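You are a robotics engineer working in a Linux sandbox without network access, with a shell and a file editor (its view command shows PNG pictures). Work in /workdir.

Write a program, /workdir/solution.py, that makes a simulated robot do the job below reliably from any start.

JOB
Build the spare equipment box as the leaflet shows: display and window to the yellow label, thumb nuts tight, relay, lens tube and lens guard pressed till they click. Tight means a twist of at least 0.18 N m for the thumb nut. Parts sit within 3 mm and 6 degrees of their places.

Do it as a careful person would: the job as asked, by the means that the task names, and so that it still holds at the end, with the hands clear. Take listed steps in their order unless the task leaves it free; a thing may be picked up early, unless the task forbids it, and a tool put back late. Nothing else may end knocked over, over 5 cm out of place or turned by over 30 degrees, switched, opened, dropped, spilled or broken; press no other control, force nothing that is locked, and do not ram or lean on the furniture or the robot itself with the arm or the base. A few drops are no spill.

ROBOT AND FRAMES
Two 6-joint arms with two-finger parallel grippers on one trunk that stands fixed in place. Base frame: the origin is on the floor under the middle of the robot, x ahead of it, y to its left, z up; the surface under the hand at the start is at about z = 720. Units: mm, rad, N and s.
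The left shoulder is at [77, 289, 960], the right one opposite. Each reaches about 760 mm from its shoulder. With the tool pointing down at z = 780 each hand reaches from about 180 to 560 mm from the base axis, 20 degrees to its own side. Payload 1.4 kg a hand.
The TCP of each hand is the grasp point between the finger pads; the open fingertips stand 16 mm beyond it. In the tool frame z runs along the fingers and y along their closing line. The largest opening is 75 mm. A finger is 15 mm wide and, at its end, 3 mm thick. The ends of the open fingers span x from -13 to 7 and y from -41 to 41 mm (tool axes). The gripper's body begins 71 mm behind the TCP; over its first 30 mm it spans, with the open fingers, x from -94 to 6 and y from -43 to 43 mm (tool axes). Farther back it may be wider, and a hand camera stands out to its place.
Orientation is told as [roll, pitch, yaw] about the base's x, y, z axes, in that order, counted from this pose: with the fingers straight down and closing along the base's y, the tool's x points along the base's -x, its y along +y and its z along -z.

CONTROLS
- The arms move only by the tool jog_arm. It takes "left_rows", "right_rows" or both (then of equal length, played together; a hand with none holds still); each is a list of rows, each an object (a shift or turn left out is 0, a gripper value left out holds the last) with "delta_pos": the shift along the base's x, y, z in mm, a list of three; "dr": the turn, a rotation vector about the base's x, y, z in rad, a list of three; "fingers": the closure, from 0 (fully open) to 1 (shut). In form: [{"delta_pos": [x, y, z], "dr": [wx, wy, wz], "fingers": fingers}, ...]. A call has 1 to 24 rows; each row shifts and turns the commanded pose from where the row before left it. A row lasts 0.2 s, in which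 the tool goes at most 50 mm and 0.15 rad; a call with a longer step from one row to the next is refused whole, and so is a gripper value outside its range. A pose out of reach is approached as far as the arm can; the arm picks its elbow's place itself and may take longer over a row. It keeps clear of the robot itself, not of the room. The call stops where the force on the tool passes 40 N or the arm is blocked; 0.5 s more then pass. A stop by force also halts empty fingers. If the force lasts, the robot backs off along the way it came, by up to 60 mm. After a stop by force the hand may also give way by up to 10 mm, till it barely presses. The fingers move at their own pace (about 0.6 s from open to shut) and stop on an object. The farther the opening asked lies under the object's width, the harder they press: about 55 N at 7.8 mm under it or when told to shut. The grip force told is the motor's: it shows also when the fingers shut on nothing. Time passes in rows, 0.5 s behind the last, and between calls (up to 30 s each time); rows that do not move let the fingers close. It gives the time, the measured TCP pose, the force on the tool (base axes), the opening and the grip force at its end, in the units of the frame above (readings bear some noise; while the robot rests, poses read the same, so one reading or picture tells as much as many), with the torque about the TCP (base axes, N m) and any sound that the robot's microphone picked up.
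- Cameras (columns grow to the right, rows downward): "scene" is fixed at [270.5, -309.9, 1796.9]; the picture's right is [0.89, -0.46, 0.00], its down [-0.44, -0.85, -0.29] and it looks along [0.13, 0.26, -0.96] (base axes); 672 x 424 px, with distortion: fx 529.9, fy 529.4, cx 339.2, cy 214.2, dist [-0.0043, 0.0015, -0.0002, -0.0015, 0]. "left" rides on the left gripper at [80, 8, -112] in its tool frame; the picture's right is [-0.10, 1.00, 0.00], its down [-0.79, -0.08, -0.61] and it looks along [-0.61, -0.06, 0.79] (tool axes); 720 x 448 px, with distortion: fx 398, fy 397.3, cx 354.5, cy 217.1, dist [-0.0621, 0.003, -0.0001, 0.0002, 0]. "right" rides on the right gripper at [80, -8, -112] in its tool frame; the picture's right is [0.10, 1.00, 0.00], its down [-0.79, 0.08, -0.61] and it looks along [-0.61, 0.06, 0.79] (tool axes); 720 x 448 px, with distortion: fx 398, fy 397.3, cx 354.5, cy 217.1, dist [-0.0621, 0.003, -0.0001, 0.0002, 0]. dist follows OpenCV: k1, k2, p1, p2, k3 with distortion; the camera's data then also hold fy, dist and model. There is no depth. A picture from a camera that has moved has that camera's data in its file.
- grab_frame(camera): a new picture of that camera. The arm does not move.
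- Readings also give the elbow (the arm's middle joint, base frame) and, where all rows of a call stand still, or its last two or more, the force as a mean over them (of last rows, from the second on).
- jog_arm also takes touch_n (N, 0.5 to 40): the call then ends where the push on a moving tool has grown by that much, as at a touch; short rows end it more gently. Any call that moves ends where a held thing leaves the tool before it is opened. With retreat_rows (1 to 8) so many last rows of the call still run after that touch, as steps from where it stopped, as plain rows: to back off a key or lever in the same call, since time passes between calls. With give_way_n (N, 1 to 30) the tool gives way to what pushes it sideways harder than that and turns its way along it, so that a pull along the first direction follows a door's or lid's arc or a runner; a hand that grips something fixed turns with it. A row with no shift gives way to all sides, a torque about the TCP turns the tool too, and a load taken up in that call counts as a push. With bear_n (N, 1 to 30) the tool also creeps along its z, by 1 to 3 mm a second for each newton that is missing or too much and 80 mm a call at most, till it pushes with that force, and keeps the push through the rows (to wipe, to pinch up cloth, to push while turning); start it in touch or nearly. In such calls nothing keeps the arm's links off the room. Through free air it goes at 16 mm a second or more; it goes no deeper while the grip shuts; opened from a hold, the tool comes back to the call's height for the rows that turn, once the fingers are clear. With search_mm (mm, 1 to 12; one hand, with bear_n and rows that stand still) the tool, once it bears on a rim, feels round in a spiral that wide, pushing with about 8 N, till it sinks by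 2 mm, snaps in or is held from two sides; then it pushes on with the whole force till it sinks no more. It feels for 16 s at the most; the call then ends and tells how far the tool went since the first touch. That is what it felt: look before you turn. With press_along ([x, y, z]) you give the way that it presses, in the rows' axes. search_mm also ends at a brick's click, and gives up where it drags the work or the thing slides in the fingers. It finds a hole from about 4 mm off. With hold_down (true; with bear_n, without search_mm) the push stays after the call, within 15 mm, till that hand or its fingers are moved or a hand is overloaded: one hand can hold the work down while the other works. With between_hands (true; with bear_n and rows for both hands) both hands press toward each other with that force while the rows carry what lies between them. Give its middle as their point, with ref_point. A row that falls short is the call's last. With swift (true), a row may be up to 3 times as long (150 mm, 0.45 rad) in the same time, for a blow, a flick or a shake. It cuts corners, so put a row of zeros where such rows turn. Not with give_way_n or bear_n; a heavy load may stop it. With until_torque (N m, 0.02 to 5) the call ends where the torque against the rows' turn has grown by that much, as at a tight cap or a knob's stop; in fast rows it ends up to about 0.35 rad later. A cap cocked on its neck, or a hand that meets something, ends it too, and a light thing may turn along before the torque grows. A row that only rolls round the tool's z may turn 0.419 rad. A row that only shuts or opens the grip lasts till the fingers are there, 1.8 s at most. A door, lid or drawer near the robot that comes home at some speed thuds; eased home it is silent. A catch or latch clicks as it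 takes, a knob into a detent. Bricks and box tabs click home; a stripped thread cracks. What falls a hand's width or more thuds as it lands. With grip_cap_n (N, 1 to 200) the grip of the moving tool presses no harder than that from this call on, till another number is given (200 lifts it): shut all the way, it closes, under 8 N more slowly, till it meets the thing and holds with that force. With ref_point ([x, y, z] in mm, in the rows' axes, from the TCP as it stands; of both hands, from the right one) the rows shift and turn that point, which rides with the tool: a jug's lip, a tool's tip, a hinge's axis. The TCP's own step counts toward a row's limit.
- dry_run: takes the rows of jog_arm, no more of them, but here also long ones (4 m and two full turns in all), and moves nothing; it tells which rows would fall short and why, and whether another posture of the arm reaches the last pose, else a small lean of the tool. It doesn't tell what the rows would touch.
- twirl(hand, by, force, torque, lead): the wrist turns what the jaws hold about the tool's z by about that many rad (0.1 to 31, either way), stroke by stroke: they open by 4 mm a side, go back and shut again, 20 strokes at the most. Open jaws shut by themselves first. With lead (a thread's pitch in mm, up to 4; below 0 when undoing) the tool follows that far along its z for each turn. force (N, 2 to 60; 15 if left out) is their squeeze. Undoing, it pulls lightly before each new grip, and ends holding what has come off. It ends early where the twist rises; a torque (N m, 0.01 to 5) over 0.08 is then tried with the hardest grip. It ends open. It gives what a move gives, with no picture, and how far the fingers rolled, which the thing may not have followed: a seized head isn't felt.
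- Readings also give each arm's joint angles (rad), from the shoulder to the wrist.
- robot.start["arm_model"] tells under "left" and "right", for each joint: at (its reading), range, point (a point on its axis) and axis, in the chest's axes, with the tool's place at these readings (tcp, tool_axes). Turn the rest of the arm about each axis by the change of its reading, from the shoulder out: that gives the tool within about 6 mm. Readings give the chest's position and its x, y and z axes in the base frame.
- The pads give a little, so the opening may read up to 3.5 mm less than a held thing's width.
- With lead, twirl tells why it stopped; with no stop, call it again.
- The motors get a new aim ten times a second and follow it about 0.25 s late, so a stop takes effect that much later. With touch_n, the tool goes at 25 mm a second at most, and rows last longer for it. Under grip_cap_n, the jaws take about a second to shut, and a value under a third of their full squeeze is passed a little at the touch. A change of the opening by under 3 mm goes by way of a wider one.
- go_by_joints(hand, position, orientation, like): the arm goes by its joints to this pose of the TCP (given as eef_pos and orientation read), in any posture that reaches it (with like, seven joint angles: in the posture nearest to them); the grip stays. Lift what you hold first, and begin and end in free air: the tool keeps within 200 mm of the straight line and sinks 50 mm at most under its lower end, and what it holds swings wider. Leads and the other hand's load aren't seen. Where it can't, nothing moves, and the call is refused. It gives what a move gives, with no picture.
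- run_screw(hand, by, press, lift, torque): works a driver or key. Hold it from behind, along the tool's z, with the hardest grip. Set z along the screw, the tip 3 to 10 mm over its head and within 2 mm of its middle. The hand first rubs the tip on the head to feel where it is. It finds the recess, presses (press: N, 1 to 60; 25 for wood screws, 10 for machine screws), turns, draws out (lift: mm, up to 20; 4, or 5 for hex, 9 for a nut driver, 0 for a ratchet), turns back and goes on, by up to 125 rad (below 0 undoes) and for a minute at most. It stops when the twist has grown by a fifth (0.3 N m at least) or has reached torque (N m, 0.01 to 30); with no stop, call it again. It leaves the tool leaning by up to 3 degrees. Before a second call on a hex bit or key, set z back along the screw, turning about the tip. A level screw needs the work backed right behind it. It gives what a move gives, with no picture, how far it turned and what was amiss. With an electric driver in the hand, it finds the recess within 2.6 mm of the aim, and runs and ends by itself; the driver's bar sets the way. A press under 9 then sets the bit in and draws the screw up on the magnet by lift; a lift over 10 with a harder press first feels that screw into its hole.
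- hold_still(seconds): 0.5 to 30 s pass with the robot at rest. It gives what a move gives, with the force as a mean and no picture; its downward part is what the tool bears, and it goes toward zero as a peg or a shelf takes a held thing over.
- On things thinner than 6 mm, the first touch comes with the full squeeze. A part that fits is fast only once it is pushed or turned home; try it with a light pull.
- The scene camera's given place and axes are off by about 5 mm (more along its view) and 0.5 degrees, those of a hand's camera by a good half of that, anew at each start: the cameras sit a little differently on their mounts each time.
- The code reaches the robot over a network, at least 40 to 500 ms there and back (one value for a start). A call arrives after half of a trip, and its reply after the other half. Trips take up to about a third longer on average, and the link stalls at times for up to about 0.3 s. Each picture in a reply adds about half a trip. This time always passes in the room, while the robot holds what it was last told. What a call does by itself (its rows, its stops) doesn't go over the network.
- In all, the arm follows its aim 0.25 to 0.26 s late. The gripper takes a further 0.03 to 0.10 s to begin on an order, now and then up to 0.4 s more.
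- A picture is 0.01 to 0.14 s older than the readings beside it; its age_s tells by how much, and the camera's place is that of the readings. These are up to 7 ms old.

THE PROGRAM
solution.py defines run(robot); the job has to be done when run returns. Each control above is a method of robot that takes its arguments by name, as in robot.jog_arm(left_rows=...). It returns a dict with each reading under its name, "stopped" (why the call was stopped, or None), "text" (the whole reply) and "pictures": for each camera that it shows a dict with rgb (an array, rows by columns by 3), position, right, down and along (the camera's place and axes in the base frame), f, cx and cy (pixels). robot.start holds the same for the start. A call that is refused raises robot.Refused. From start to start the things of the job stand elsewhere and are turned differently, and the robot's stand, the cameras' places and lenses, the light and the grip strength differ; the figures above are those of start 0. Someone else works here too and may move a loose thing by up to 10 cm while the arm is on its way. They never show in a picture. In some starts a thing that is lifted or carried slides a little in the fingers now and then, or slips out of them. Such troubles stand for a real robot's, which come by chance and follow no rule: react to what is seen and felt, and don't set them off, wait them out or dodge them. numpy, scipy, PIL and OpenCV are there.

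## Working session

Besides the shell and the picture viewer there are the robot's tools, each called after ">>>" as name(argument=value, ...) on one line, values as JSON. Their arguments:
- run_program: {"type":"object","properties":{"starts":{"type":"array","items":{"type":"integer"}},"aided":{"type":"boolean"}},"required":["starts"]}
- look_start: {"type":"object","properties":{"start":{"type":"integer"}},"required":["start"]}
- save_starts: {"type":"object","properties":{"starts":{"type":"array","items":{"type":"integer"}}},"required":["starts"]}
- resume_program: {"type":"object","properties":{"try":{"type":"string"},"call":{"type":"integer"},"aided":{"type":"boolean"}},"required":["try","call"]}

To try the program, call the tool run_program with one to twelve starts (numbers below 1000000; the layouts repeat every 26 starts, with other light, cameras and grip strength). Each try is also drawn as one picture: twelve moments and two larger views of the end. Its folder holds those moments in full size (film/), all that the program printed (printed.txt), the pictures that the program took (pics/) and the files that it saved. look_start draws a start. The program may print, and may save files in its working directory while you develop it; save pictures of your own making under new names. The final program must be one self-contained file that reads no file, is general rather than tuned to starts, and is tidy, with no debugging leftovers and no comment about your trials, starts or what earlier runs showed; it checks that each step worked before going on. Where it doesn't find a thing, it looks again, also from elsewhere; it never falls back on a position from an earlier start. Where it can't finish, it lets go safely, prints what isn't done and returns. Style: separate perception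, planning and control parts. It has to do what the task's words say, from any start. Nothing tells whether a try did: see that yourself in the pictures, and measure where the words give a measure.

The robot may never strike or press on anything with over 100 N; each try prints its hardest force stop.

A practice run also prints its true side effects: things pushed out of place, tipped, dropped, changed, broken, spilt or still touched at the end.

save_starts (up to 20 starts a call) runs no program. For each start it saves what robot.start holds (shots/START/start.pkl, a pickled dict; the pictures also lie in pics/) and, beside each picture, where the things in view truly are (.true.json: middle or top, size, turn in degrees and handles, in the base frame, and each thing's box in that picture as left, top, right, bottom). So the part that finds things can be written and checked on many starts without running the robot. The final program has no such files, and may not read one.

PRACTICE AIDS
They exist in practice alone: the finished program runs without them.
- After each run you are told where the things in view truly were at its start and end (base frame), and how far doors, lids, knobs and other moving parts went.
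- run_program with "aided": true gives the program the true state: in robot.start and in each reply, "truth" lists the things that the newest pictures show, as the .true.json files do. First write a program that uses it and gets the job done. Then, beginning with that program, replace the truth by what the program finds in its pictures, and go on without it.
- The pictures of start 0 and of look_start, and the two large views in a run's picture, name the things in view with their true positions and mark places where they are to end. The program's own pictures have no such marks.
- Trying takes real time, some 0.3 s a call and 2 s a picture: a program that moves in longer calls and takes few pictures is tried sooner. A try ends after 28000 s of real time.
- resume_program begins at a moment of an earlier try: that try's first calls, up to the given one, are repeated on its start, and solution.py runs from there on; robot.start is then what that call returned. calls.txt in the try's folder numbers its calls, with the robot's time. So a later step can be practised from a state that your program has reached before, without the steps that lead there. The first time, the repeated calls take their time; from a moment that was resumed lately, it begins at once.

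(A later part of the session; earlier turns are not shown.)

```bash
cd /workdir; for s in 66 67 68 69 70; do echo "=== $s"; grep -aE "FAR|DROP|LOCATE|righting|RESULT|GAVE UP" runs/032_start$s/log.txt | grep -av "slipped from" | cut -c1-170 | sed 's/array//; s/  */ /g'; done
```

```text
=== 66
[62 103s] FAR damper#1 648
[88 172s] FAR gauge#6 493
[105 198s] GAVE UP far gauge the fingers missed the gauge
[105 198s] DROP hood#15
[122 229s] LOCATE damper#3 2 w0.70 (([412.5, 131.9, 727.4]), 'lean0') true ([411.0, 133.0, 727.0], [720.0, 735.0], 0) 2.8s
[128 248s] LOCATE damper#4 2 w0.51 (([378. , 73.6, 729.9]), 'lean90') true ([377.0, 75.0, 729.0], [716.0, 742.0], 90) 4.6s
[132 260s] LOCATE gauge#6 2 w0.41 (([439.1, 66.2, 739.4]), 'lean90') true ([438.0, 67.0, 740.0], [720.0, 760.0], 90) 18.8s
[136 292s] LOCATE gauge#6 3 w0.48 (([439.3, 66.1, 739.4]), 'lean90') true ([438.0, 67.0, 740.0], [720.0, 760.0], 90) 30.6s
[140 334s] LOCATE gauge#6 4 w0.57 (([439.4, 66.1, 739.4]), 'lean90') true ([438.0, 67.0, 740.0], [720.0, 760.0], 90) 36.9s
[144 370s] LOCATE hood#15 2 w0.63 (([ 568. , -215.7, 753.5]), 'lean0') true ([568.0, -214.0, 755.0], [720.0, 790.0], 0) 10.6s
[144 370s] RESULT hood True P([ 568.1 -215.7 720. ] y-81) ([568.0, -214.0, 755.0], 0)
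[144 370s] DROP relay#7
[160 410s] LOCATE relay#7 2 w0.58 (([635.1, -99.7, 735. ]), 'lean0') true None 2.9s
[166 428s] LOCATE hood#15 2 w0.62 (([ 520.5, -250.1, 753.5]), 'lean0') true ([521.0, -248.0, 755.0], [720.0, 790.0], 0) 6.9s
[166 428s] RESULT relay True P([635.6 -99.6 720. ] y43) None
[166 428s] DROP gauge#6
[184 476s] LOCATE gauge#6 2 w0.55 (([433.7, 62.2, 739.4]), 'lean90') true ([433.0, 63.0, 740.0], [720.0, 760.0], 90) 11.0s
[184 476s] righting M(gauge#6 G(left w41.50000000000006 t0 h-123 o62 c4.7 at[433. 62. 746.] ) -> P([276.9 95.9 739.4] y-39 LEAN90) h-39) 9
[209 539s] LOCATE gauge#6 2 w0.51 (([291.1, 112.1, 739.4]), 'lean90') true ([290.0, 113.0, 740.0], [720.0, 760.0], 90) 12.5s
[209 539s] righting M(gauge#6 G(left w41.5 t0 h-38 o62 c4.0 at[292. 112. 746.] ) -> P([264.4 96.3 739.4] y139 LEAN90) h-41) 8
[233 604s] LOCATE gauge#6 2 w0.52 (([277.5, 111.1, 739.4]), 'lean90') true ([276.0, 112.0, 740.0], [720.0, 760.0], 90) 11.8s
[233 604s] righting M(gauge#6 G(left w41.50000000000003 t0 h-41 o62 c4.0 at[278. 111. 746.] ) -> P([264.4 96.3 739.4] y-41 LEAN90) h-41) 6
[257 670s] LOCATE gauge#6 2 w0.50 (([274.5, 108.2, 739.4]), 'lean90') true ([277.0, 114.0, 740.0], [720.0, 760.0], 90) 15.3s
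[257 670s] righting M(gauge#6 G(left w41.50000000000003 t0 h-41 o62 c4.0 at[275. 108. 746.] ) -> P([303.1 128.1 739.4] y-39 LEAN90) h-39) 6
[281 738s] LOCATE gauge#6 2 w0.51 (([289.2, 110.6, 739.4]), 'lean90') true ([288.0, 112.0, 740.0], [720.0, 760.0], 90) 14.1s
[281 738s] righting M(gauge#6 G(left w41.50000000000006 t0 h-39 o62 c4.0 at[290. 111. 746.] ) -> P([264.4 96.3 739.4] y139 LEAN90) h-41) 8
[305 809s] LOCATE gauge#6 2 w0.50 (([278.5, 111.5, 739.4]), 'lean90') true ([277.0, 113.0, 740.0], [720.0, 760.0], 90) 22.9s
[305 809s] righting M(gauge#6 G(left w41.5 t0 h-41 o62 c4.0 at[279. 111. 746.] ) -> P([264.4 96.3 739.4] y139 LEAN90) h-41) 6
[329 884s] LOCATE gauge#6 2 w0.51 (([279. , 111.8, 739.4]), 'lean90') true ([278.0, 113.0, 740.0], [720.0, 760.0], 90) 19.8s
[329 884s] righting M(gauge#6 G(left w41.50000000000006 t0 h-41 o62 c4.0 at[279. 112. 746.] ) -> P([264.4 96.3 739.4] y139 LEAN90) h-41) 6
[353 958s] LOCATE gauge#6 2 w0.48 (([278.5, 111.6, 739.4]), 'lean90') true ([278.0, 113.0, 740.0], [720.0, 760.0], 90) 21.5s
[357 992s] LOCATE gauge#6 3 w0.53 (([278.6, 111.7, 739.4]), 'lean90') true ([278.0, 113.0, 740.0], [720.0, 760.0], 90) 20.6s
[357 992s] righting M(gauge#6 G(left w41.50000000000006 t0 h-41 o62 c4.0 at[279. 111. 746.] ) -> P([264.4 96.3 739.4] y139 LEAN90) h-41) 6
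[379 1059s] LOCATE gauge#6 2 w0.53 (([274.8, 107.4, 739.4]), 'lean90') true ([278.0, 113.0, 740.0], [720.0, 760.0], 90) 14.4s
[379 1059s] righting M(gauge#6 G(left w41.5 t0 h-40 o62 c4.0 at[275. 107. 746.] ) -> P([303.1 128.1 739.4] y-39 LEAN90) h-39) 6
[403 1128s] LOCATE gauge#6 2 w0.52 (([294.9, 117. , 739.4]), 'lean90') true ([294.0, 118.0, 740.0], [720.0, 760.0], 90) 14.7s
[403 1128s] righting M(gauge#6 G(left w41.50000000000006 t0 h-39 o62 c4.0 at[295. 117. 746.] ) -> P([264.4 96.3 739.4] y-41 LEAN90) h-41) 8
[427 1198s] LOCATE gauge#6 2 w0.48 (([278.5, 112.1, 739.4]), 'lean90') true ([278.0, 113.0, 740.0], [720.0, 760.0], 90) 12.3s
[431 1222s] LOCATE gauge#6 3 w0.51 (([278.5, 112.1, 739.4]), 'lean90') true ([278.0, 113.0, 740.0], [720.0, 760.0], 90) 27.7s
[431 1222s] GAVE UP gauge still not upright
[431 1222s] RESULT gauge None P([265.2 96.2 739.4] y-40 LEAN90) ([278.0, 113.0, 740.0], 90)
=== 67
[62 92s] FAR hood#15 693
[79 145s] FAR damper#4 663
[96 170s] DROP cell#8
[110 189s] LOCATE cell#8 2 w0.48 (([ 454.7, -286.9, 726.8]), 'lean90') true ([455.0, -287.0, 727.0], [718.0, 737.0], 90) 1.9s
[112 196s] LOCATE cell#8 3 w0.49 (([ 455.9, -287.8, 726.8]), 'lean90') true ([455.0, -287.0, 727.0], [718.0, 737.0], 90) 3.1s
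[116 212s] LOCATE cell#8 4 w0.53 (([ 454.6, -286.9, 726.8]), 'lean90') true ([455.0, -287.0, 727.0], [718.0, 737.0], 90) 4.0s
[116 212s] righting M(cell#8 G(right w13.599999999999984 t0 h325 o34 c0.1 at[ 455. -287. 738.] ) -> P([ 477.5 -334.5 726.8] y117 LEAN90) h-63) 6
[138 252s] LOCATE cell#8 2 w0.51 (([ 470.4, -321.7, 726.8]), 'lean90') true ([470.0, -322.0, 727.0], [717.0, 736.0], 90) 2.2s
[138 252s] righting M(cell#8 G(right w13.60000000000008 t52 h297 o34 c4.0 at[ 467. -316. 737.] ) -> P([ 446. -512. 720.] y61) h-119) 6
[160 292s] LOCATE cell#8 2 w0.64 (([ 448.4, -513. , 736.4]), 'lean0') true ([448.0, -512.0, 737.0], [720.0, 753.0], 0) 1.3s
[160 292s] RESULT cell True P([ 447.9 -513.2 720. ] y0) ([448.0, -512.0, 737.0], 0)
[160 292s] DROP damper#4
[174 314s] LOCATE damper#4 2 w0.71 (([410.4, -71.8, 727.4]), 'lean0') true ([410.0, -72.0, 727.0], [720.0, 735.0], 0) 4.3s
[174 314s] RESULT damper True P([410.4 -71.6 720. ] y-0) ([410.0, -72.0, 727.0], 0)
[174 314s] DROP drier#9
[188 338s] LOCATE drier#9 2 w0.59 (([ 430.4, -133. , 736.4]), 'lean0') true ([430.0, -133.0, 737.0], [720.0, 754.0], 0) 1.9s
[188 338s] RESULT drier True P([ 430.4 -133. 720. ] y-0) ([430.0, -133.0, 737.0], 0)
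[188 338s] DROP relay#7
[202 360s] LOCATE relay#7 2 w0.58 (([ 670.2, -170.4, 728.6]), 'lean90') true None 5.4s
[202 360s] righting None 14
[202 360s] righting None 14
[202 360s] GAVE UP relay the relay is out of reach
[202 360s] RESULT relay None P([ 655.8 -173.9 728.6] y-76 LEAN90) None
[202 360s] DROP sleeve#11
[220 405s] LOCATE sleeve#11 2 w0.60 (([294.4, -93.5, 742.8]), 'lean0') true ([294.0, -94.0, 743.0], [720.0, 766.0], 0) 2.3s
[220 405s] RESULT sleeve True P([294.4 -93.5 720. ] y-0) ([294.0, -94.0, 743.0], 0)
[220 405s] DROP hood#15
[234 430s] LOCATE hood#15 2 w0.58 (([ 364.4, -392.6, 753.5]), 'lean0') true ([365.0, -393.0, 755.0], [720.0, 790.0], 0) 7.7s
[234 430s] RESULT hood True P([ 364.5 -392.6 720. ] y-76) ([365.0, -393.0, 755.0], 0)
[234 430s] DROP nut#18
[248 458s] LOCATE nut#18 2 w0.60 (([ 586.5, -367.9, 726.9]), 'lean180') true ([587.0, -368.0, 727.0], [720.0, 735.0], 180) 2.4s
[248 458s] righting M(nut#18 G(right w24.799999999999926 t52 h-22 o45 c3.0 at[ 580. -365. 737.] ) -> P([ 381.2 -613.1 732.4] y-111 LEAN90) h-133) 43
[269 496s] LOCATE nut#18 2 w0.29 (([ 388.2, -606.9, 734.9]), 'lean180') true ([389.0, -608.0, 732.0], [715.0, 749.0], 90) 1.7s
[271 503s] LOCATE nut#18 3 w0.58 (([ 388.7, -608.6, 732.4]), 'lean90') true ([389.0, -608.0, 732.0], [715.0, 749.0], 90) 1.4s
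[271 503s] righting M(nut#18 G(right w24.800000000000068 t52 h226 o45 c4.8 at[ 397. -600. 738.] ) -> P([ 386. -608. 720.] y47) h-133) 9
[292 534s] LOCATE nut#18 2 w0.62 (([ 388.6, -607.6, 727. ]), 'lean0') true ([390.0, -607.0, 727.0], [720.0, 735.0], 0) 1.0s
[292 534s] RESULT nut True P([ 388.7 -607.4 720. ] y0) ([390.0, -607.0, 727.0], 0)
[292 534s] DROP gauge#6
[306 554s] LOCATE gauge#6 2 w0.47 (([ 394.7, -268.3, 740.8]), 'lean0') true ([395.0, -268.0, 741.0], [720.0, 763.0], 0) 10.6s
[308 570s] LOCATE gauge#6 3 w0.57 (([ 394.8, -268.2, 740.8]), 'lean0') true ([395.0, -268.0, 741.0], [720.0, 763.0], 0) 17.3s
[312 600s] RESULT gauge True P([ 395. -268.2 720. ] y-153) ([395.0, -268.0, 741.0], 0)
[312 600s] DROP tube#10
[328 628s] LOCATE tube#10 2 w0.58 (([377.7, -94.3, 727.8]), 'lean90') true ([377.0, -95.0, 728.0], [720.0, 736.0], 90) 0.6s
[328 628s] righting M(tube#10 G(left w15.600000000000023 t52 h30 o36 c4.5 at[372. -97. 737.] ) -> P([254. 4. 720.] y-177) h3) 18
[352 678s] LOCATE tube#10 2 w0.52 (([254.1, 5.6, 731.9]), 'lean0') true None 1.2s
[352 678s] RESULT tube True P([254.2 5.8 720. ] y0) None
[352 678s] DROP guard#20
[370 721s] LOCATE guard#20 2 w0.58 (([605.8, -96. , 726.6]), 'lean0') true None 2.4s
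[370 721s] RESULT guard True P([605.7 -96.3 720. ] y-0) None
[370 721s] DROP plate#5
[384 747s] LOCATE plate#5 2 w0.74 (([604.7, -22.2, 738.9]), 'lean10') true ([604.0, -22.0, 740.0], [720.0, 760.0], 10) 8.9s
[384 747s] righting M(plate#5 G(right w46.7 t46 h62 o67 c2.9 at[580. -13. 755.] ) -> P([ 326. -188. 720.] y143) h-37) 53
[402 786s] righting M(plate#5 G(right w46.7 t46 h62 o67 c2.9 at[581. -13. 755.] ) -> P([ 314. -200. 720.] y141) h-39) 53
[420 816s] righting M(plate#5 G(right w46.7 t46 h62 o67 c2.9 at[581. -13. 755.] ) -> P([ 350. -200. 720.] y154) h-26) 53
[441 851s] LOCATE plate#5 2 w0.30 (([ 351.1, -199.6, 727.3]), 'lean0') true ([351.0, -200.0, 727.0], [720.0, 735.0], 0) 9.9s
[443 866s] LOCATE plate#5 3 w0.46 (([ 351.1, -199.6, 727.3]), 'lean0') true ([351.0, -200.0, 727.0], [720.0, 735.0], 0) 13.1s
[447 891s] LOCATE plate#5 4 w0.54 (([ 351.1, -199.6, 727.3]), 'lean0') true ([351.0, -200.0, 727.0], [720.0, 735.0], 0) 26.2s
[447 891s] RESULT plate True P([ 351.3 -199.5 720. ] y154) ([351.0, -200.0, 727.0], 0)
=== 68
[64 130s] FAR relay#7 635
[80 150s] FAR plate#5 563
[99 182s] DROP plate#5
[115 216s] LOCATE plate#5 2 w0.70 (([ 358.4, -177.1, 735.4]), 'lean9') true ([359.0, -177.0, 736.0], [720.0, 752.0], 9) 11.2s
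[119 234s] LOCATE nut#19 2 w0.27 (([ 384.4, -261.8, 757.4]), 'lean90') true ([400.0, -268.0, 727.0], [720.0, 735.0], 0) 3.0s
[121 243s] LOCATE nut#19 3 w0.25 (([ 393.3, -265.1, 740.4]), 'lean90') true ([400.0, -268.0, 727.0], [720.0, 735.0], 0) 4.9s
[125 260s] LOCATE nut#19 4 w0.14 (([ 392.6, -264.8, 751.9]), 'lean180') true ([400.0, -268.0, 727.0], [720.0, 735.0], 0) 7.7s
[127 271s] LOCATE nut#19 5 w0.13 (([ 386.3, -259.7, 757.4]), 'lean90') true ([400.0, -268.0, 727.0], [720.0, 735.0], 0) 9.1s
[189 387s] LOCATE nut#19 30 w0.30 (([457.6, 381.9, 740.4]), 'lean90') true ([399.0, -153.0, 728.0], [718.0, 739.0], 9) 32.2s
[189 387s] righting M(plate#5 G(right w46.7 t0 h298 o67 c0.5 at[ 379. -167. 754.] ) -> P([ 362. -176. 720.] y-158) h22) 122
[209 443s] LOCATE plate#5 2 w0.58 (([ 360.3, -179.2, 736.5]), 'lean8') true ([361.0, -179.0, 737.0], [720.0, 754.0], 8) 8.0s
[209 443s] righting M(plate#5 G(right w46.7 t0 h23 o67 c0.0 at[ 349. -156. 751.] ) -> P([ 362. -176. 720.] y-158) h22) 96
[229 475s] LOCATE plate#5 2 w0.63 (([ 360.4, -175.7, 736.8]), 'lean8') true ([361.0, -176.0, 737.0], [720.0, 754.0], 8) 7.3s
[229 475s] righting M(plate#5 G(right w46.7 t0 h22 o67 c0.0 at[ 349. -152. 752.] ) -> P([ 362. -176. 720.] y-158) h22) 98
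[249 507s] LOCATE plate#5 2 w0.52 (([ 360.9, -179.3, 736.6]), 'lean8') true ([361.0, -180.0, 737.0], [720.0, 754.0], 8) 7.1s
[249 507s] righting M(plate#5 G(right w46.7 t0 h23 o67 c0.0 at[ 349. -156. 751.] ) -> P([ 362. -176. 720.] y-158) h22) 96
[269 538s] LOCATE plate#5 2 w0.55 (([ 360.5, -179.4, 736.5]), 'lean8') true ([361.0, -180.0, 737.0], [720.0, 754.0], 8) 8.2s
[269 538s] righting M(plate#5 G(right w46.7 t0 h23 o67 c0.0 at[ 349. -156. 751.] ) -> P([ 362. -176. 720.] y-158) h22) 96
[289 572s] LOCATE plate#5 2 w0.58 (([ 360.3, -179.2, 736.5]), 'lean8') true ([361.0, -179.0, 737.0], [720.0, 754.0], 8) 8.4s
[289 572s] righting M(plate#5 G(right w46.7 t0 h22 o67 c0.0 at[ 349. -156. 751.] ) -> P([ 362. -176. 720.] y-158) h22) 96
[309 605s] LOCATE plate#5 2 w0.61 (([ 359.6, -175.5, 736.5]), 'lean8') true ([360.0, -176.0, 737.0], [720.0, 754.0], 8) 11.1s
[309 605s] righting M(plate#5 G(right w46.7 t0 h22 o67 c0.0 at[ 348. -152. 751.] ) -> P([ 362. -176. 720.] y-158) h22) 97
[329 643s] LOCATE plate#5 2 w0.49 (([ 359.7, -177.8, 736.6]), 'lean8') true ([360.0, -178.0, 737.0], [720.0, 754.0], 8) 11.0s
[331 659s] LOCATE plate#5 3 w0.58 (([ 359.6, -177.9, 736.7]), 'lean8') true ([360.0, -178.0, 737.0], [720.0, 754.0], 8) 13.4s
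[331 659s] righting M(plate#5 G(right w46.7 t0 h22 o67 c0.0 at[ 348. -154. 752.] ) -> P([ 362. -176. 720.] y-158) h22) 96
[351 699s] LOCATE plate#5 2 w0.48 (([ 360.1, -176.1, 736.6]), 'lean8') true ([361.0, -176.0, 737.0], [720.0, 754.0], 8) 9.6s
[353 714s] LOCATE plate#5 3 w0.57 (([ 360.1, -176.2, 736.7]), 'lean8') true ([361.0, -176.0, 737.0], [720.0, 754.0], 8) 15.0s
[353 714s] righting M(plate#5 G(right w46.7 t0 h22 o67 c0.0 at[ 349. -153. 752.] ) -> P([ 350. -176. 720.] y-157) h23) 97
[373 756s] LOCATE plate#5 2 w0.37 (([ 348.3, -177.1, 735.7]), 'lean7') true ([349.0, -177.0, 736.0], [720.0, 752.0], 7) 15.9s
[375 777s] LOCATE plate#5 3 w0.51 (([ 348.3, -177.1, 735.8]), 'lean7') true ([349.0, -177.0, 736.0], [720.0, 752.0], 7) 18.5s
[375 777s] righting M(plate#5 G(right w46.7 t0 h23 o67 c0.0 at[ 337. -154. 751.] ) -> P([ 350. -176. 720.] y-157) h23) 91
[395 824s] LOCATE plate#5 2 w0.47 (([ 348.4, -177.7, 735.5]), 'lean7') true ([349.0, -178.0, 736.0], [720.0, 752.0], 7) 16.3s
[397 845s] LOCATE plate#5 3 w0.57 (([ 348.4, -177.7, 735.6]), 'lean7') true ([349.0, -178.0, 736.0], [720.0, 752.0], 7) 18.1s
[397 845s] GAVE UP plate still not upright
[397 845s] RESULT plate None P([ 349.2 -177.6 728.4] y-157 LEAN7) ([349.0, -178.0, 736.0], 7)
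=== 69
[62 97s] FAR damper#4 643
[80 154s] FAR plate#5 635
[97 180s] DROP drier#9
[117 227s] LOCATE drier#9 2 w0.51 (([535. , 6.5, 736.4]), 'lean0') true ([536.0, 7.0, 737.0], [720.0, 754.0], 0) 2.5s
[117 227s] RESULT drier True P([534.8 6.6 720. ] y0) ([536.0, 7.0, 737.0], 0)
[117 227s] DROP guard#20
[135 265s] LOCATE guard#20 2 w0.70 (([359.6, -72.3, 726.6]), 'lean0') true None 2.7s
[135 265s] RESULT guard True P([359.7 -72.4 720. ] y-0) None
[135 265s] DROP plate#5
[152 302s] LOCATE plate#5 2 w0.74 (([644.7, 63.2, 727.3]), 'lean0') true ([646.0, 64.0, 727.0], [720.0, 735.0], 0) 11.4s
[152 302s] RESULT plate True P([644.6 63.2 720. ] y-97) ([646.0, 64.0, 727.0], 0)
[152 302s] DROP tube#10
[169 349s] LOCATE tube#10 2 w0.58 (([397.3, 85. , 727.8]), 'lean90') true None 1.0s
[169 349s] righting M(tube#10 G(left w15.600000000000009 t0 h357 o36 c0.1 at[398. 85. 738.] ) -> P([420.2 81.8 727.8] y149 LEAN90) h-31) 12
[193 392s] LOCATE tube#10 2 w0.61 (([409.6, 88. , 727.8]), 'lean90') true None 0.9s
[193 392s] righting M(tube#10 G(left w15.599999999999966 t52 h329 o36 c2.7 at[404. 92. 737.] ) -> P([422. 76. 720.] y58) h-122) 16
[218 445s] LOCATE tube#10 2 w0.69 (([421.6, 76.1, 731.9]), 'lean0') true None 0.7s
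[218 445s] RESULT tube True P([421.5 76. 720. ] y-0) None
[218 445s] DROP relay#7
[232 467s] LOCATE relay#7 2 w0.51 (([ 392.8, -495.5, 728.6]), 'lean90') true None 3.4s
[232 467s] righting M(relay#7 G(right w23.100000000000023 t0 h-31 o43 c0.0 at[ 394. -496. 738.] ) -> P([ 391. -509.8 728.6] y161 LEAN90) h-109) 9
[252 499s] LOCATE relay#7 2 w0.58 (([ 386.1, -525.6, 728.6]), 'lean90') true None 2.3s
[252 499s] righting M(relay#7 G(right w23.100000000000023 t-38 h-110 o43 c2.8 at[ 384. -531. 738.] ) -> P([ 386. -524. 720.] y-139) h-49) 9
[274 535s] LOCATE relay#7 2 w0.61 (([ 387.1, -525.7, 735. ]), 'lean0') true None 2.4s
[274 535s] RESULT relay True P([ 387.4 -525.7 720. ] y40) None
[274 535s] DROP cell#8
[288 556s] LOCATE cell#8 2 w0.51 (([ 463.8, -221.4, 736.4]), 'lean0') true ([464.0, -222.0, 737.0], [720.0, 753.0], 0) 1.3s
[288 556s] RESULT cell True P([ 463.9 -221.2 720. ] y0) ([464.0, -222.0, 737.0], 0)
[288 556s] DROP nut#16
[302 578s] LOCATE nut#16 2 w0.54 (([ 583.5, -296.5, 726.9]), 'lean180') true ([584.0, -297.0, 727.0], [720.0, 735.0], 180) 3.9s
[302 578s] righting M(nut#16 G(right w24.800000000000036 t52 h0 o45 c2.7 at[ 576. -297. 737.] ) -> P([ 336.3 -302.7 732.3] y106 LEAN90) h-104) 35
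[323 618s] LOCATE nut#16 2 w0.27 (([ 404.4, -232.9, 757.4]), 'lean90') true ([342.0, -294.0, 732.0], [715.0, 749.0], 90) 4.1s
[325 627s] LOCATE nut#16 3 w0.28 (([ 340.9, -295.3, 726.9]), 'lean180') true ([342.0, -294.0, 732.0], [715.0, 749.0], 90) 4.1s
[329 644s] LOCATE nut#16 4 w0.55 (([ 341. , -293.7, 732.4]), 'lean90') true ([342.0, -294.0, 732.0], [715.0, 749.0], 90) 3.7s
[329 644s] righting M(nut#16 G(left w24.80000000000001 t52 h254 o45 c4.5 at[ 344. -282. 738.] ) -> P([278. 52. 720.] y-124) h56) 11
[352 691s] LOCATE nut#16 2 w0.37 (([277.2, 50.8, 727. ]), 'lean0') true ([278.0, 51.0, 727.0], [720.0, 735.0], 0) 1.9s
[355 703s] LOCATE nut#16 3 w0.46 (([277.3, 50.8, 727. ]), 'lean0') true ([278.0, 51.0, 727.0], [720.0, 735.0], 0) 3.7s
[357 712s] LOCATE nut#16 4 w0.53 (([277.4, 50.8, 727. ]), 'lean0') true ([278.0, 51.0, 727.0], [720.0, 735.0], 0) 4.5s
[357 712s] RESULT nut True P([277.5 50.4 720. ] y-0) ([278.0, 51.0, 727.0], 0)
[357 712s] DROP sleeve#14
[371 736s] LOCATE sleeve#14 2 w0.68 (([351.5, 240.7, 742.8]), 'lean0') true ([352.0, 241.0, 743.0], [720.0, 766.0], 0) 2.8s
[371 736s] RESULT sleeve True P([351.4 240.7 720. ] y0) ([352.0, 241.0, 743.0], 0)
[371 736s] DROP damper#3
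[386 763s] LOCATE damper#3 2 w0.38 (([ 430.5, -193.1, 727.4]), 'lean0') true ([431.0, -193.0, 727.0], [720.0, 735.0], 0) 2.5s
[388 771s] LOCATE damper#3 3 w0.50 (([ 430.4, -193.2, 727.4]), 'lean0') true ([431.0, -193.0, 727.0], [720.0, 735.0], 0) 3.9s
[392 788s] LOCATE damper#3 4 w0.58 (([ 430.4, -193.2, 727.5]), 'lean0') true ([431.0, -193.0, 727.0], [720.0, 735.0], 0) 4.7s
[392 788s] RESULT damper True P([ 430.2 -193.1 720.2] y0) ([431.0, -193.0, 727.0], 0)
[392 788s] DROP gauge#6
[408 822s] LOCATE gauge#6 2 w0.37 (([ 546.8, -231.5, 739.4]), 'lean90') true ([548.0, -231.0, 740.0], [720.0, 760.0], 90) 15.6s
[410 844s] LOCATE gauge#6 3 w0.33 (([ 546.8, -231.5, 739.4]), 'lean90') true ([548.0, -231.0, 740.0], [720.0, 760.0], 90) 22.7s
[414 879s] LOCATE gauge#6 4 w0.32 (([ 546.8, -231.5, 739.4]), 'lean90') true ([548.0, -231.0, 740.0], [720.0, 760.0], 90) 28.2s
[420 924s] LOCATE nut#19 2 w0.50 (([ 487.8, -225.9, 727. ]), 'lean0') true ([488.0, -226.0, 727.0], [720.0, 735.0], 0) 9.5s
[420 924s] righting M(gauge#6 G(right w41.500000000000114 t0 h-79 o62 c4.6 at[ 547. -232. 746.] ) -> P([ 505.1 -340.7 739.4] y177 LEAN90) h-3) 6
[441 982s] LOCATE gauge#6 2 w0.49 (([ 505.9, -318.6, 739.4]), 'lean90') true ([506.0, -318.0, 740.0], [720.0, 760.0], 90) 19.4s
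[443 1007s] LOCATE gauge#6 3 w0.43 (([ 505.9, -318.6, 739.4]), 'lean90') true ([506.0, -318.0, 740.0], [720.0, 760.0], 90) 22.0s
[505 1136s] LOCATE gauge#6 30 w0.28 (([586.1, 302.6, 740.8]), 'lean180') true ([506.0, -318.0, 740.0], [720.0, 760.0], 90) 70.1s
[505 1136s] GAVE UP gauge lost
[505 1136s] RESULT gauge None P([ 505.6 -339.6 739.4] y178 LEAN90) ([506.0, -318.0, 740.0], 90)
=== 70
[62 100s] FAR drier#9 698
[78 154s] FAR tube#10 664
[98 190s] DROP nut#18
[113 217s] LOCATE nut#18 2 w0.40 (([ 359.3, -167.3, 726.9]), 'lean180') true ([325.0, -250.0, 745.0], [738.0, 753.0], 0) 7.7s
[115 230s] LOCATE nut#18 3 w0.48 (([ 359.3, -167.3, 726.9]), 'lean180') true ([325.0, -250.0, 745.0], [738.0, 753.0], 0) 11.5s
[119 255s] LOCATE nut#18 4 w0.50 (([ 359.3, -167.3, 726.9]), 'lean180') true ([325.0, -250.0, 745.0], [738.0, 753.0], 0) 16.7s
[119 255s] righting M(nut#18 G(left w24.800000000000026 t52 h-57 o45 c2.8 at[ 355. -161. 737.] ) -> P([305.2 82.1 732.4] y-160 LEAN90) h62) 78
[142 319s] LOCATE nut#18 2 w0.55 (([301.9, 75.4, 732.4]), 'lean90') true ([300.0, 76.0, 732.0], [715.0, 749.0], 90) 3.1s
[146 330s] LOCATE drier#9 2 w0.36 (([ 283.2, -170.9, 736.4]), 'lean0') true ([283.0, -171.0, 737.0], [720.0, 754.0], 0) 2.5s
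[148 338s] LOCATE drier#9 3 w0.36 (([ 283.5, -171.3, 736.4]), 'lean0') true ([283.0, -171.0, 737.0], [720.0, 754.0], 0) 3.7s
[152 354s] LOCATE drier#9 4 w0.45 (([ 283.5, -171.4, 736.4]), 'lean0') true ([283.0, -171.0, 737.0], [720.0, 754.0], 0) 5.2s
[152 354s] righting M(nut#18 G(right w24.80000000000001 t52 h61 o45 c2.8 at[296. 65. 738.] ) -> P([266. 112. 720.] y153) h-27) 17
[180 424s] LOCATE nut#18 2 w0.37 (([267.8, 111.7, 727. ]), 'lean0') true ([266.0, 112.0, 727.0], [720.0, 735.0], 0) 2.8s
[184 439s] LOCATE nut#18 3 w0.42 (([268. , 111.7, 727. ]), 'lean0') true ([266.0, 112.0, 727.0], [720.0, 735.0], 0) 4.2s
[186 449s] LOCATE nut#18 4 w0.51 (([268. , 111.7, 727. ]), 'lean0') true ([266.0, 112.0, 727.0], [720.0, 735.0], 0) 5.1s
[186 449s] RESULT nut True P([268. 111.5 720. ] y0) ([266.0, 112.0, 727.0], 0)
[186 449s] DROP hood#15
[191 466s] GAVE UP drop the hood is not where it was
[195 475s] LOCATE hood#15 2 w0.49 (([ 634.3, -349.2, 753.5]), 'lean0') true ([635.0, -347.0, 755.0], [720.0, 790.0], 0) 6.5s
[197 487s] LOCATE hood#15 3 w0.43 (([ 634.2, -349. , 753.5]), 'lean0') true ([635.0, -347.0, 755.0], [720.0, 790.0], 0) 7.6s
[259 598s] LOCATE hood#15 30 w0.58 (([ 634.8, -349.1, 754. ]), 'lean0') true ([635.0, -347.0, 755.0], [720.0, 790.0], 0) 13.6s
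[259 598s] RESULT hood True P([ 634.7 -349.1 720.5] y83) ([635.0, -347.0, 755.0], 0)
[259 598s] DROP guard#20
[273 630s] LOCATE guard#20 2 w0.68 (([ 479. , -249.7, 726.6]), 'lean0') true None 4.0s
[273 630s] RESULT guard True P([ 479. -249.7 720. ] y-0) None
[273 630s] DROP tube#10
[290 670s] LOCATE tube#10 2 w0.64 (([433.8, 114.1, 731.9]), 'lean0') true None 0.5s
[290 670s] RESULT tube True P([433.9 114.1 720. ] y0) None
[290 670s] DROP drier#9
[306 699s] LOCATE drier#9 2 w0.34 (([ 208.8, -206. , 728.8]), 'lean90') true ([208.0, -205.0, 729.0], [717.0, 741.0], 90) 0.7s
[311 714s] LOCATE drier#9 3 w0.46 (([ 208.9, -205.7, 728.8]), 'lean90') true ([208.0, -205.0, 729.0], [717.0, 741.0], 90) 1.7s
[313 721s] LOCATE drier#9 4 w0.53 (([ 208.9, -205.5, 728.8]), 'lean90') true ([208.0, -205.0, 729.0], [717.0, 741.0], 90) 2.4s
[313 721s] righting M(drier#9 G(right w17.600000000000023 t-38 h24 o38 c2.1 at[ 214. -203. 738.] ) -> P([ 266. -140. 720.] y113) h113) 3
[339 779s] LOCATE drier#9 2 w0.57 (([ 265.4, -138.7, 736.4]), 'lean0') true ([265.0, -139.0, 737.0], [720.0, 754.0], 0) 0.8s
[339 779s] RESULT drier True P([ 265.5 -138.6 720. ] y-0) ([265.0, -139.0, 737.0], 0)
[339 779s] DROP damper#4
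[354 805s] LOCATE damper#4 2 w0.39 (([436. , 222. , 729.9]), 'lean90') true ([434.0, 223.0, 729.0], [716.0, 742.0], 90) 2.9s
[356 814s] LOCATE damper#4 3 w0.42 (([436.1, 222.1, 729.9]), 'lean90') true ([434.0, 223.0, 729.0], [716.0, 742.0], 90) 3.8s
[360 832s] LOCATE damper#4 4 w0.41 (([436.1, 222.1, 729.9]), 'lean90') true ([434.0, 223.0, 729.0], [716.0, 742.0], 90) 4.8s
[360 832s] righting M(damper#4 G(left w14.700000000000102 t10 h73 o35 c5.3 at[434. 221. 739.] ) -> P([376.1 215.1 729.9] y-106 LEAN90) h-16) 12
[383 875s] LOCATE damper#4 2 w0.51 (([374.6, 207.6, 729.9]), 'lean90') true ([373.0, 209.0, 729.0], [716.0, 742.0], 90) 2.3s
[383 875s] righting M(damper#4 G(left w19.80000000000001 t-38 h-107 o40 c2.9 at[371. 198. 738.] ) -> P([374. 208. 720.] y-76) h-76) 12
[405 915s] LOCATE damper#4 2 w0.64 (([374.8, 205.4, 727.4]), 'lean0') true ([373.0, 206.0, 727.0], [720.0, 735.0], 0) 1.6s
[405 915s] RESULT damper True P([374.8 205.4 720. ] y-0) ([373.0, 206.0, 727.0], 0)
```

```bash
cd /workdir; cat src/l_grips.py
```

```text
# ======================================================================================
# Planning: grips
# ======================================================================================

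@dataclass(frozen=True)
class Hold:
    """Where a part can be pinched. The fingers stay above `floor` and go `ahead` of the point `at`.

    `across` is their closing line, if only one fits."""
    width: float
    floor: float
    across: float = None
    at: tuple = (0.0, 0.0)
    cost: float = 0.0
    ahead: float = 0.0


ALONG_X, ALONG_Y = 0.0, np.pi / 2
HOLDS = {
    "damper": [Hold(20, 3.5)],
    "sleeve": [Hold(14, 22), Hold(14, 31, cost=0.5)],
    "nut": [Hold(25, 4.5)],
    "cell": [Hold(14, 14)],
    "drier": [Hold(18, 14)],
    "relay": [Hold(18, 14, ALONG_Y), Hold(24, 14, ALONG_X, ahead=3.5)],
    "tube": [Hold(16, 7)],
    "guard": [Hold(26, 3.5)],
    "gauge": [Hold(39.5, 18, ALONG_Y), Hold(9.5, 37, cost=3)],
    "plate": [Hold(46.7, 6.5, ALONG_Y, GAUGE_SEAT), Hold(23.4, 6.5, at=DRIER_SEAT, cost=3),
              Hold(19.6, 6.5, at=CELL_SEAT, cost=3), Hold(3.5, 6.5, ALONG_X, (-36.8, -26.0), 5), Hold(3.5, 6.5, ALONG_X, (36.8, -26.0), 5)],
    "hood": [Hold(15, 53, ALONG_Y, (0.0, HOOD_HANDLE_Y)), Hold(44, 53, ALONG_X, (0.0, HOOD_HANDLE_Y), cost=0.5)],
    "bracket": [Hold(5, 27, at=stud) for stud in STUDS],
}
ORIENTED = ("plate", "gauge", "hood")
TILTS = np.radians([0, 10, 20, 28, 35, 41, 46, *range(50, 69, 2)])
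BUILD_TILTS = TILTS[:1]
# Tilts a quarter turn apart at which both the camera and the gripper's body clear the table.
TIPPED = {np.radians(a): np.radians(b) for a, b in ((52, -38), (-38, 52))}
LOWEST_PINCH = 11.5
NUT_REST, NUT_PITCH, NUT_OPENING = 6.0, 1.0, 35.0
HEADINGS = np.radians(np.arange(-105, 106, 15))
PICK_GAPS, RELEASE_GAPS = (10.0, 6.5, 4.0), (5.0, 3.0)


@dataclass
class Grip:
    """A hand's way to hold a part at one pose.

    `up` is the direction in the part's frame that points up at rest, `clear` how far the hand must rise to be over the part."""
    side: str
    hold: Hold
    tilt: float
    heading: float
    tool: Pose
    opening: float
    up: np.ndarray
    clear: float
    blockers: set
    cost: float
    key: tuple


def holds_at(kind, pose):
    """The frame in which a part at this pose has its holds, and the holds. The frame leans as the part does."""
    if not toppled(pose):
        return pose, HOLDS[kind]
    level = levelled(kind, pose)
    on_head = level.lean > 2
    x, y, _ = level.R[:, 0 if on_head else 2]
    frame = upright(*footing(kind, level), np.arctan2(y, x))
    length, width, height = np.ptp(frame.inv()(level(SHAPES[kind].corners)), axis=0)
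    floor = max(height / 2, LOWEST_PINCH) - 9.5
    holds = [Hold(width, floor)] if on_head and HOLDS[kind][0].across is None else [
        Hold(width, floor, ALONG_Y), Hold(length, floor, ALONG_X, cost=0 if on_head else 4)]
    return pose @ level.inv() @ frame, [hold for hold in holds if hold.width < FULL_OPENING - 10]


def grip_tool(hold, frame, heading, tilt):
    lean = tipping(UP, frame.R[:, 2]) if frame.lean > 1e-3 else np.eye(3)
    axes = lean @ tool_axes(heading, tilt)
    height = hold.floor + 7 * np.cos(tilt) + 6.5 * abs(np.sin(tilt))
    return Pose(frame((*hold.at, height)) + lean @ rot_z(heading)[:, 0] * hold.ahead - axes @ PINCH, axes)


def make_grip(belief, room, thing, pose, side, hold, heading, tilt, tool, gaps, rise):
    """This grip with its best opening, or None if the arm can't take it and rise from it.

    Two grips with the same key hold a part in the same way."""
    joints = [joints_for(belief, side, tool.raised(z)) for z in (0, rise)]
    if any(q is None for q in joints):
        return None
    bend = min(q[2] for q in joints) - STRAIGHT_ELBOW
    cost = hold.cost + 3 * abs(tilt) + 0.3 * joints[0][5] ** 2 + abs(joints[0][4]) + 6 * max(0.55 - bend, 0)
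    key = side, hold, tilt, round(np.degrees(heading - pose.yaw)) % 360 if thing.kind in ORIENTED else 0
    clear = pose(thing.shape.corners)[:, 2].max() - tool(one_finger())[:, 2].min() + 4
    if hand_touches(side, tool, hold.width + 3, thing.shape, pose):
        return None
    best, when_shut = None, room.blockers(tool(finger_points(hold.width)), FINGER_MARGIN)
    for number, gap in enumerate(gaps):
        opening = min(hold.width + 2 * gap, FULL_OPENING)
        blockers = room.hand_blockers(side, tool, opening) | when_shut
        if FIXED not in blockers and not hand_touches(side, tool, opening, thing.shape, pose):
            hindrance = 10 * len(blockers) + np.sqrt(room.clutter.grazed(tool(finger_points(opening))))
            grip = Grip(side, hold, tilt, heading, tool, opening, resting_up(thing.kind, pose), clear, blockers, cost + number + hindrance, key)
            best = grip if best is None or grip.cost < best.cost else best
            if not hindrance:
                break
    return best


def headings_for(side, hold, frame, turns=HEADINGS):
    if hold.across is None:
        return polar_of(side, frame((*hold.at, 0)))[0] + turns
    return frame.yaw + hold.across + np.array([-1, 1]) * np.pi / 2


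def grips_with(belief, room, thing, pose, holds, tilts, gaps, rise, turns=HEADINGS, most=3):
    """The grips with these holds, the best first: for each heading, the first tilts that the arm can take."""
    frame, grips = holds_at(thing.kind, pose)[0], []
    for side, hold in itertools.product(SIDES, holds):
        for heading in headings_for(side, hold, frame, turns):
            made = (make_grip(belief, room, thing, pose, side, hold, heading, tilt, grip_tool(hold, frame, heading, tilt), gaps, rise)
                    for tilt in tilts)
            grips += itertools.islice(filter(None, made), most)
    return sorted(grips, key=lambda grip: grip.cost)


def grips_at(belief, room, thing, pose, tilts=TILTS, gaps=PICK_GAPS, rise=50.0):
    """The plain grips that can take the part at this pose or leave it there, the best first."""
    return grips_with(belief, room, thing, pose, holds_at(thing.kind, pose)[1], tilts, gaps, rise)


def can_be_freed(grip):
    return all(other.where == "table" and other.kind != "bracket" for other in grip.blockers)


def picks_for(belief, room, thing):
    """The grips that can take a part where it is, the best first.

    One that is hemmed in, or at the end of the arm's reach, is tried in more ways and with the very fingertips."""
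    pose = belief.pose(thing)
    grips = grips_at(belief, room, thing, pose)
    if any(map(can_be_freed, grips)):
        return grips
    frame, holds = holds_at(thing.kind, pose)
    if not is_large(thing.kind):
        top = frame.inv()(pose(thing.shape.hulls[0]))[:, 2].max()
        holds = [replace(hold, floor=max(hold.floor, top - 9), ahead=ahead, cost=hold.cost + abs(ahead))
                 for hold in holds for ahead in (0.0, -5.0)]
    return grips_with(belief, room, thing, pose, holds, [*TILTS, *-TILTS[1:5]], PICK_GAPS, 30.0, np.radians(np.arange(-112, 113, 8)), None)


def tipping_grips(belief, room, thing, pose):
    """The grips with which a toppled part can be tipped a quarter turn towards upright, the best first."""
    frame, holds = holds_at(thing.kind, pose)
    grips = []
    for side, hold, tilt in itertools.product(SIDES, holds, TIPPED):
        for heading in headings_for(side, hold, frame):
            tool = grip_tool(hold, frame, heading, tilt)
            quarter = tool_axes(heading, TIPPED[tilt]) @ tool.R.T
            after = head_up(thing.kind, resting(thing.kind, quarter @ pose.R, np.zeros(3)))
            if after.lean < levelled(thing.kind, pose).lean - 0.7:
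                tool = tool.shifted(max(LOWEST_PINCH - after(thing.shape.middle)[2], 0) * quarter[2])
                grips.append(make_grip(belief, room, thing, pose, side, hold, heading, tilt, tool, PICK_GAPS, 40.0))
    return sorted(filter(None, grips), key=lambda grip: grip.cost)


def followed(grip, planned, pose):
    """The tool's pose for a grip that was planned with the part at another pose."""
    if grip.hold.across is None:
        return grip.tool.shifted(pose((*grip.hold.at, 0)) - planned((*grip.hold.at, 0)))
    return pose @ planned.inv() @ grip.tool


def nut_tool(side, pose, angle):
    """The tool's pose on a nut, rolled by an angle from the arm's bearing."""
    return grip_tool(HOLDS["nut"][0], pose.raised(0.5), polar_of(side, pose.p)[0] + angle, 0.0)


def roll_angle(side, tool, pose):
    """The angle by which a tool on a nut is rolled from the arm's bearing."""
    return wrap(np.arctan2(-tool.R[1, 0], -tool.R[0, 0]) - polar_of(side, pose.p)[0])


def can_roll(belief, side, pose, angle):
    joints = joints_for(belief, side, nut_tool(side, pose.raised(NUT_REST), angle))
    return joints is not None and joints[2] > STRAIGHT_ELBOW + 0.2


def roll_range(belief, side, pose):
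    """The least and the greatest angle to which the hand can roll round a nut at this pose."""
    def limit(angles):
        return max(itertools.takewhile(lambda angle: can_roll(belief, side, pose, angle), angles), key=abs, default=angles[0])

    return limit(np.linspace(-0.4, -1.6, 13)), limit(np.linspace(0.4, 1.6, 13))


def best_by_key(grips):
    return {grip.key: grip for grip in reversed(grips) if not grip.blockers}


# ======================================================================================
# Planning: carrying a part
# ======================================================================================

SPOT_GRID = Grid((230, -680), (710, 640), 12).points.reshape(-1, 2)
EASY_REACH, UPRIGHT_REACH = (260.0, 450.0), 462.0


@dataclass
class Move:
    """One hand takes a part with one grip and leaves it at a pose with the matching one."""
    thing: Thing
    pick: Grip
    place: Grip
    pose: Pose


def free_spots(room, thing, giver, takers, reserved, near, crowd=(), most=14):
    """Places on the table for a part, within the giver's reach and as near to a taker as may be.

    The way there from `near` had best not cross the clutter, and the spot be free of the small parts in `crowd`."""
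    radius, way = thing.shape.radius, SPOT_GRID - near[:2]
    spare = room.clearance(reserved)[floor_cells(SPOT_GRID)] - radius
    berth = room.clutter.berth[floor_cells(near[:2] + np.linspace(0, 1, 15)[:, None, None] * way)]
    reach = {side: np.linalg.norm(SPOT_GRID - ARM_BASE[side][:2], axis=1) for side in SIDES}
    awkward = {side: np.abs(r - np.clip(r, *EASY_REACH)) for side, r in reach.items()}
    cost = (np.minimum.reduce([awkward[side] for side in takers]) / 10 + awkward[giver] / 40
            + np.maximum(min(45, 900 / radius + 15) - spare, 0) / 5 + np.linalg.norm(way, axis=1) / 200
            + np.maximum(np.minimum(berth[0], radius + 15) - berth.min(0), 0) / 6
            + sum(1.5 * (np.linalg.norm(SPOT_GRID - place[:2], axis=1) < radius + 12) for place in crowd))
    spots = []
    for n in np.argsort(cost):
        if spare[n] > 10 and all(norm(SPOT_GRID[n] - spot) > 35 for spot in spots):
            spots.append(SPOT_GRID[n])
            if len(spots) == most:
                break
    return spots


def table_places(belief, room, thing, pose, pick, spot, tilt):
    """The ways in which a part held with this grip can be put down at a spot with this tilt, the best first."""
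    for turn in sorted(HEADINGS, key=abs):
        heading = polar_of(pick.side, spot)[0] + turn
        there = resting(thing.kind, tool_axes(heading, tilt) @ pick.tool.R.T @ pose.R, np.array([*spot, TABLE_Z]))
        place = make_grip(belief, room, thing, there, pick.side, pick.hold, heading, tilt, there @ pose.inv() @ pick.tool, RELEASE_GAPS[:1], 50.0)
        if place and not place.blockers:
            yield Move(thing, pick, place, there)


def table_move(belief, room, thing, picks, suits=None, takers=SIDES, reserved=(), tipped=False):
    """A move with one of these grips to a free spot, and to a pose that suits what comes next; or None.

    For a large part, small ones may have to be cleared from that spot."""
    pose, among = belief.pose(thing), room.tidied() if is_large(thing.kind) else room
    crowd = [place.p for other, place in room.poses.items() if other not in among.poses]
    for pick in sorted(best_by_key(picks).values(), key=lambda grip: grip.cost + 4 * (grip.side not in takers))[:5]:
        for spot in free_spots(among, thing, pick.side, takers, reserved, pose.p, crowd):
            for move in table_places(belief, among, thing, pose, pick, spot, TIPPED[pick.tilt] if tipped else pick.tilt):
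                if suits is None or suits(among, head_up(thing.kind, move.pose)):
                    return move
                if pick.hold.across is None and thing.kind not in ORIENTED and not toppled(move.pose):
                    break
    return None


def in_the_way(room, move):
    """The parts that keep a part from being put down as planned."""
    floor = move.pose(move.thing.shape.skin) * (1, 1, 0) + (TABLE_Z + 6) * UP
    return (room.blockers(floor, BODY_MARGIN) | room.hand_blockers(move.place.side, move.place.tool, move.place.opening)) - {FIXED}


def return_move(belief, room, thing, grip, load):
    """The move that puts a held part on a free spot the way it was taken up, or None."""
    pose = grip.tool @ load
    pose = Pose(pose.p, tipping(pose.R @ grip.up, UP) @ pose.R)
    grip = replace(grip, tool=pose @ load.inv())
    spots = free_spots(room, thing, grip.side, [grip.side], (), pose.p)
    return next((move for spot in spots for move in table_places(belief, room, thing, pose, grip, spot, grip.tilt)), None)


def righting_move(belief, room, thing):
    """The next move towards standing a part up that leans or has toppled, or None; and the grips that were thought of."""
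    def can_go_on(among, pose):
        return not toppled(pose) or best_by_key(tipping_grips(belief, among, thing, pose))

    move = table_move(belief, room, thing, tipping_grips(belief, room, thing, belief.pose(thing)), can_go_on, tipped=True)
    picks = picks_for(belief, room, thing)
    return move or table_move(belief, room, thing, picks, can_go_on) or table_move(belief, room, thing, picks), picks


def seating_move(belief, room, thing, pose, places):
    """The next move towards one of these grips on a seat at this pose, or None; and the grips that were thought of."""
    def can_go_on(among, there):
        return (min(polar_of(side, there.p)[1] for side in takers) < UPRIGHT_REACH + 60
                and set(places) & set(best_by_key(grips_at(belief, among, thing, there, BUILD_TILTS))))

    picks, takers = picks_for(belief, room, thing), {grip.side for grip in places.values()}
    moves = [Move(thing, pick, places[key], pose) for key, pick in best_by_key(picks).items() if key in places]
    if moves:
        return min(moves, key=lambda move: move.pick.cost + move.place.cost), picks
    return places and table_move(belief, room, thing, picks, can_go_on, takers), picks
```

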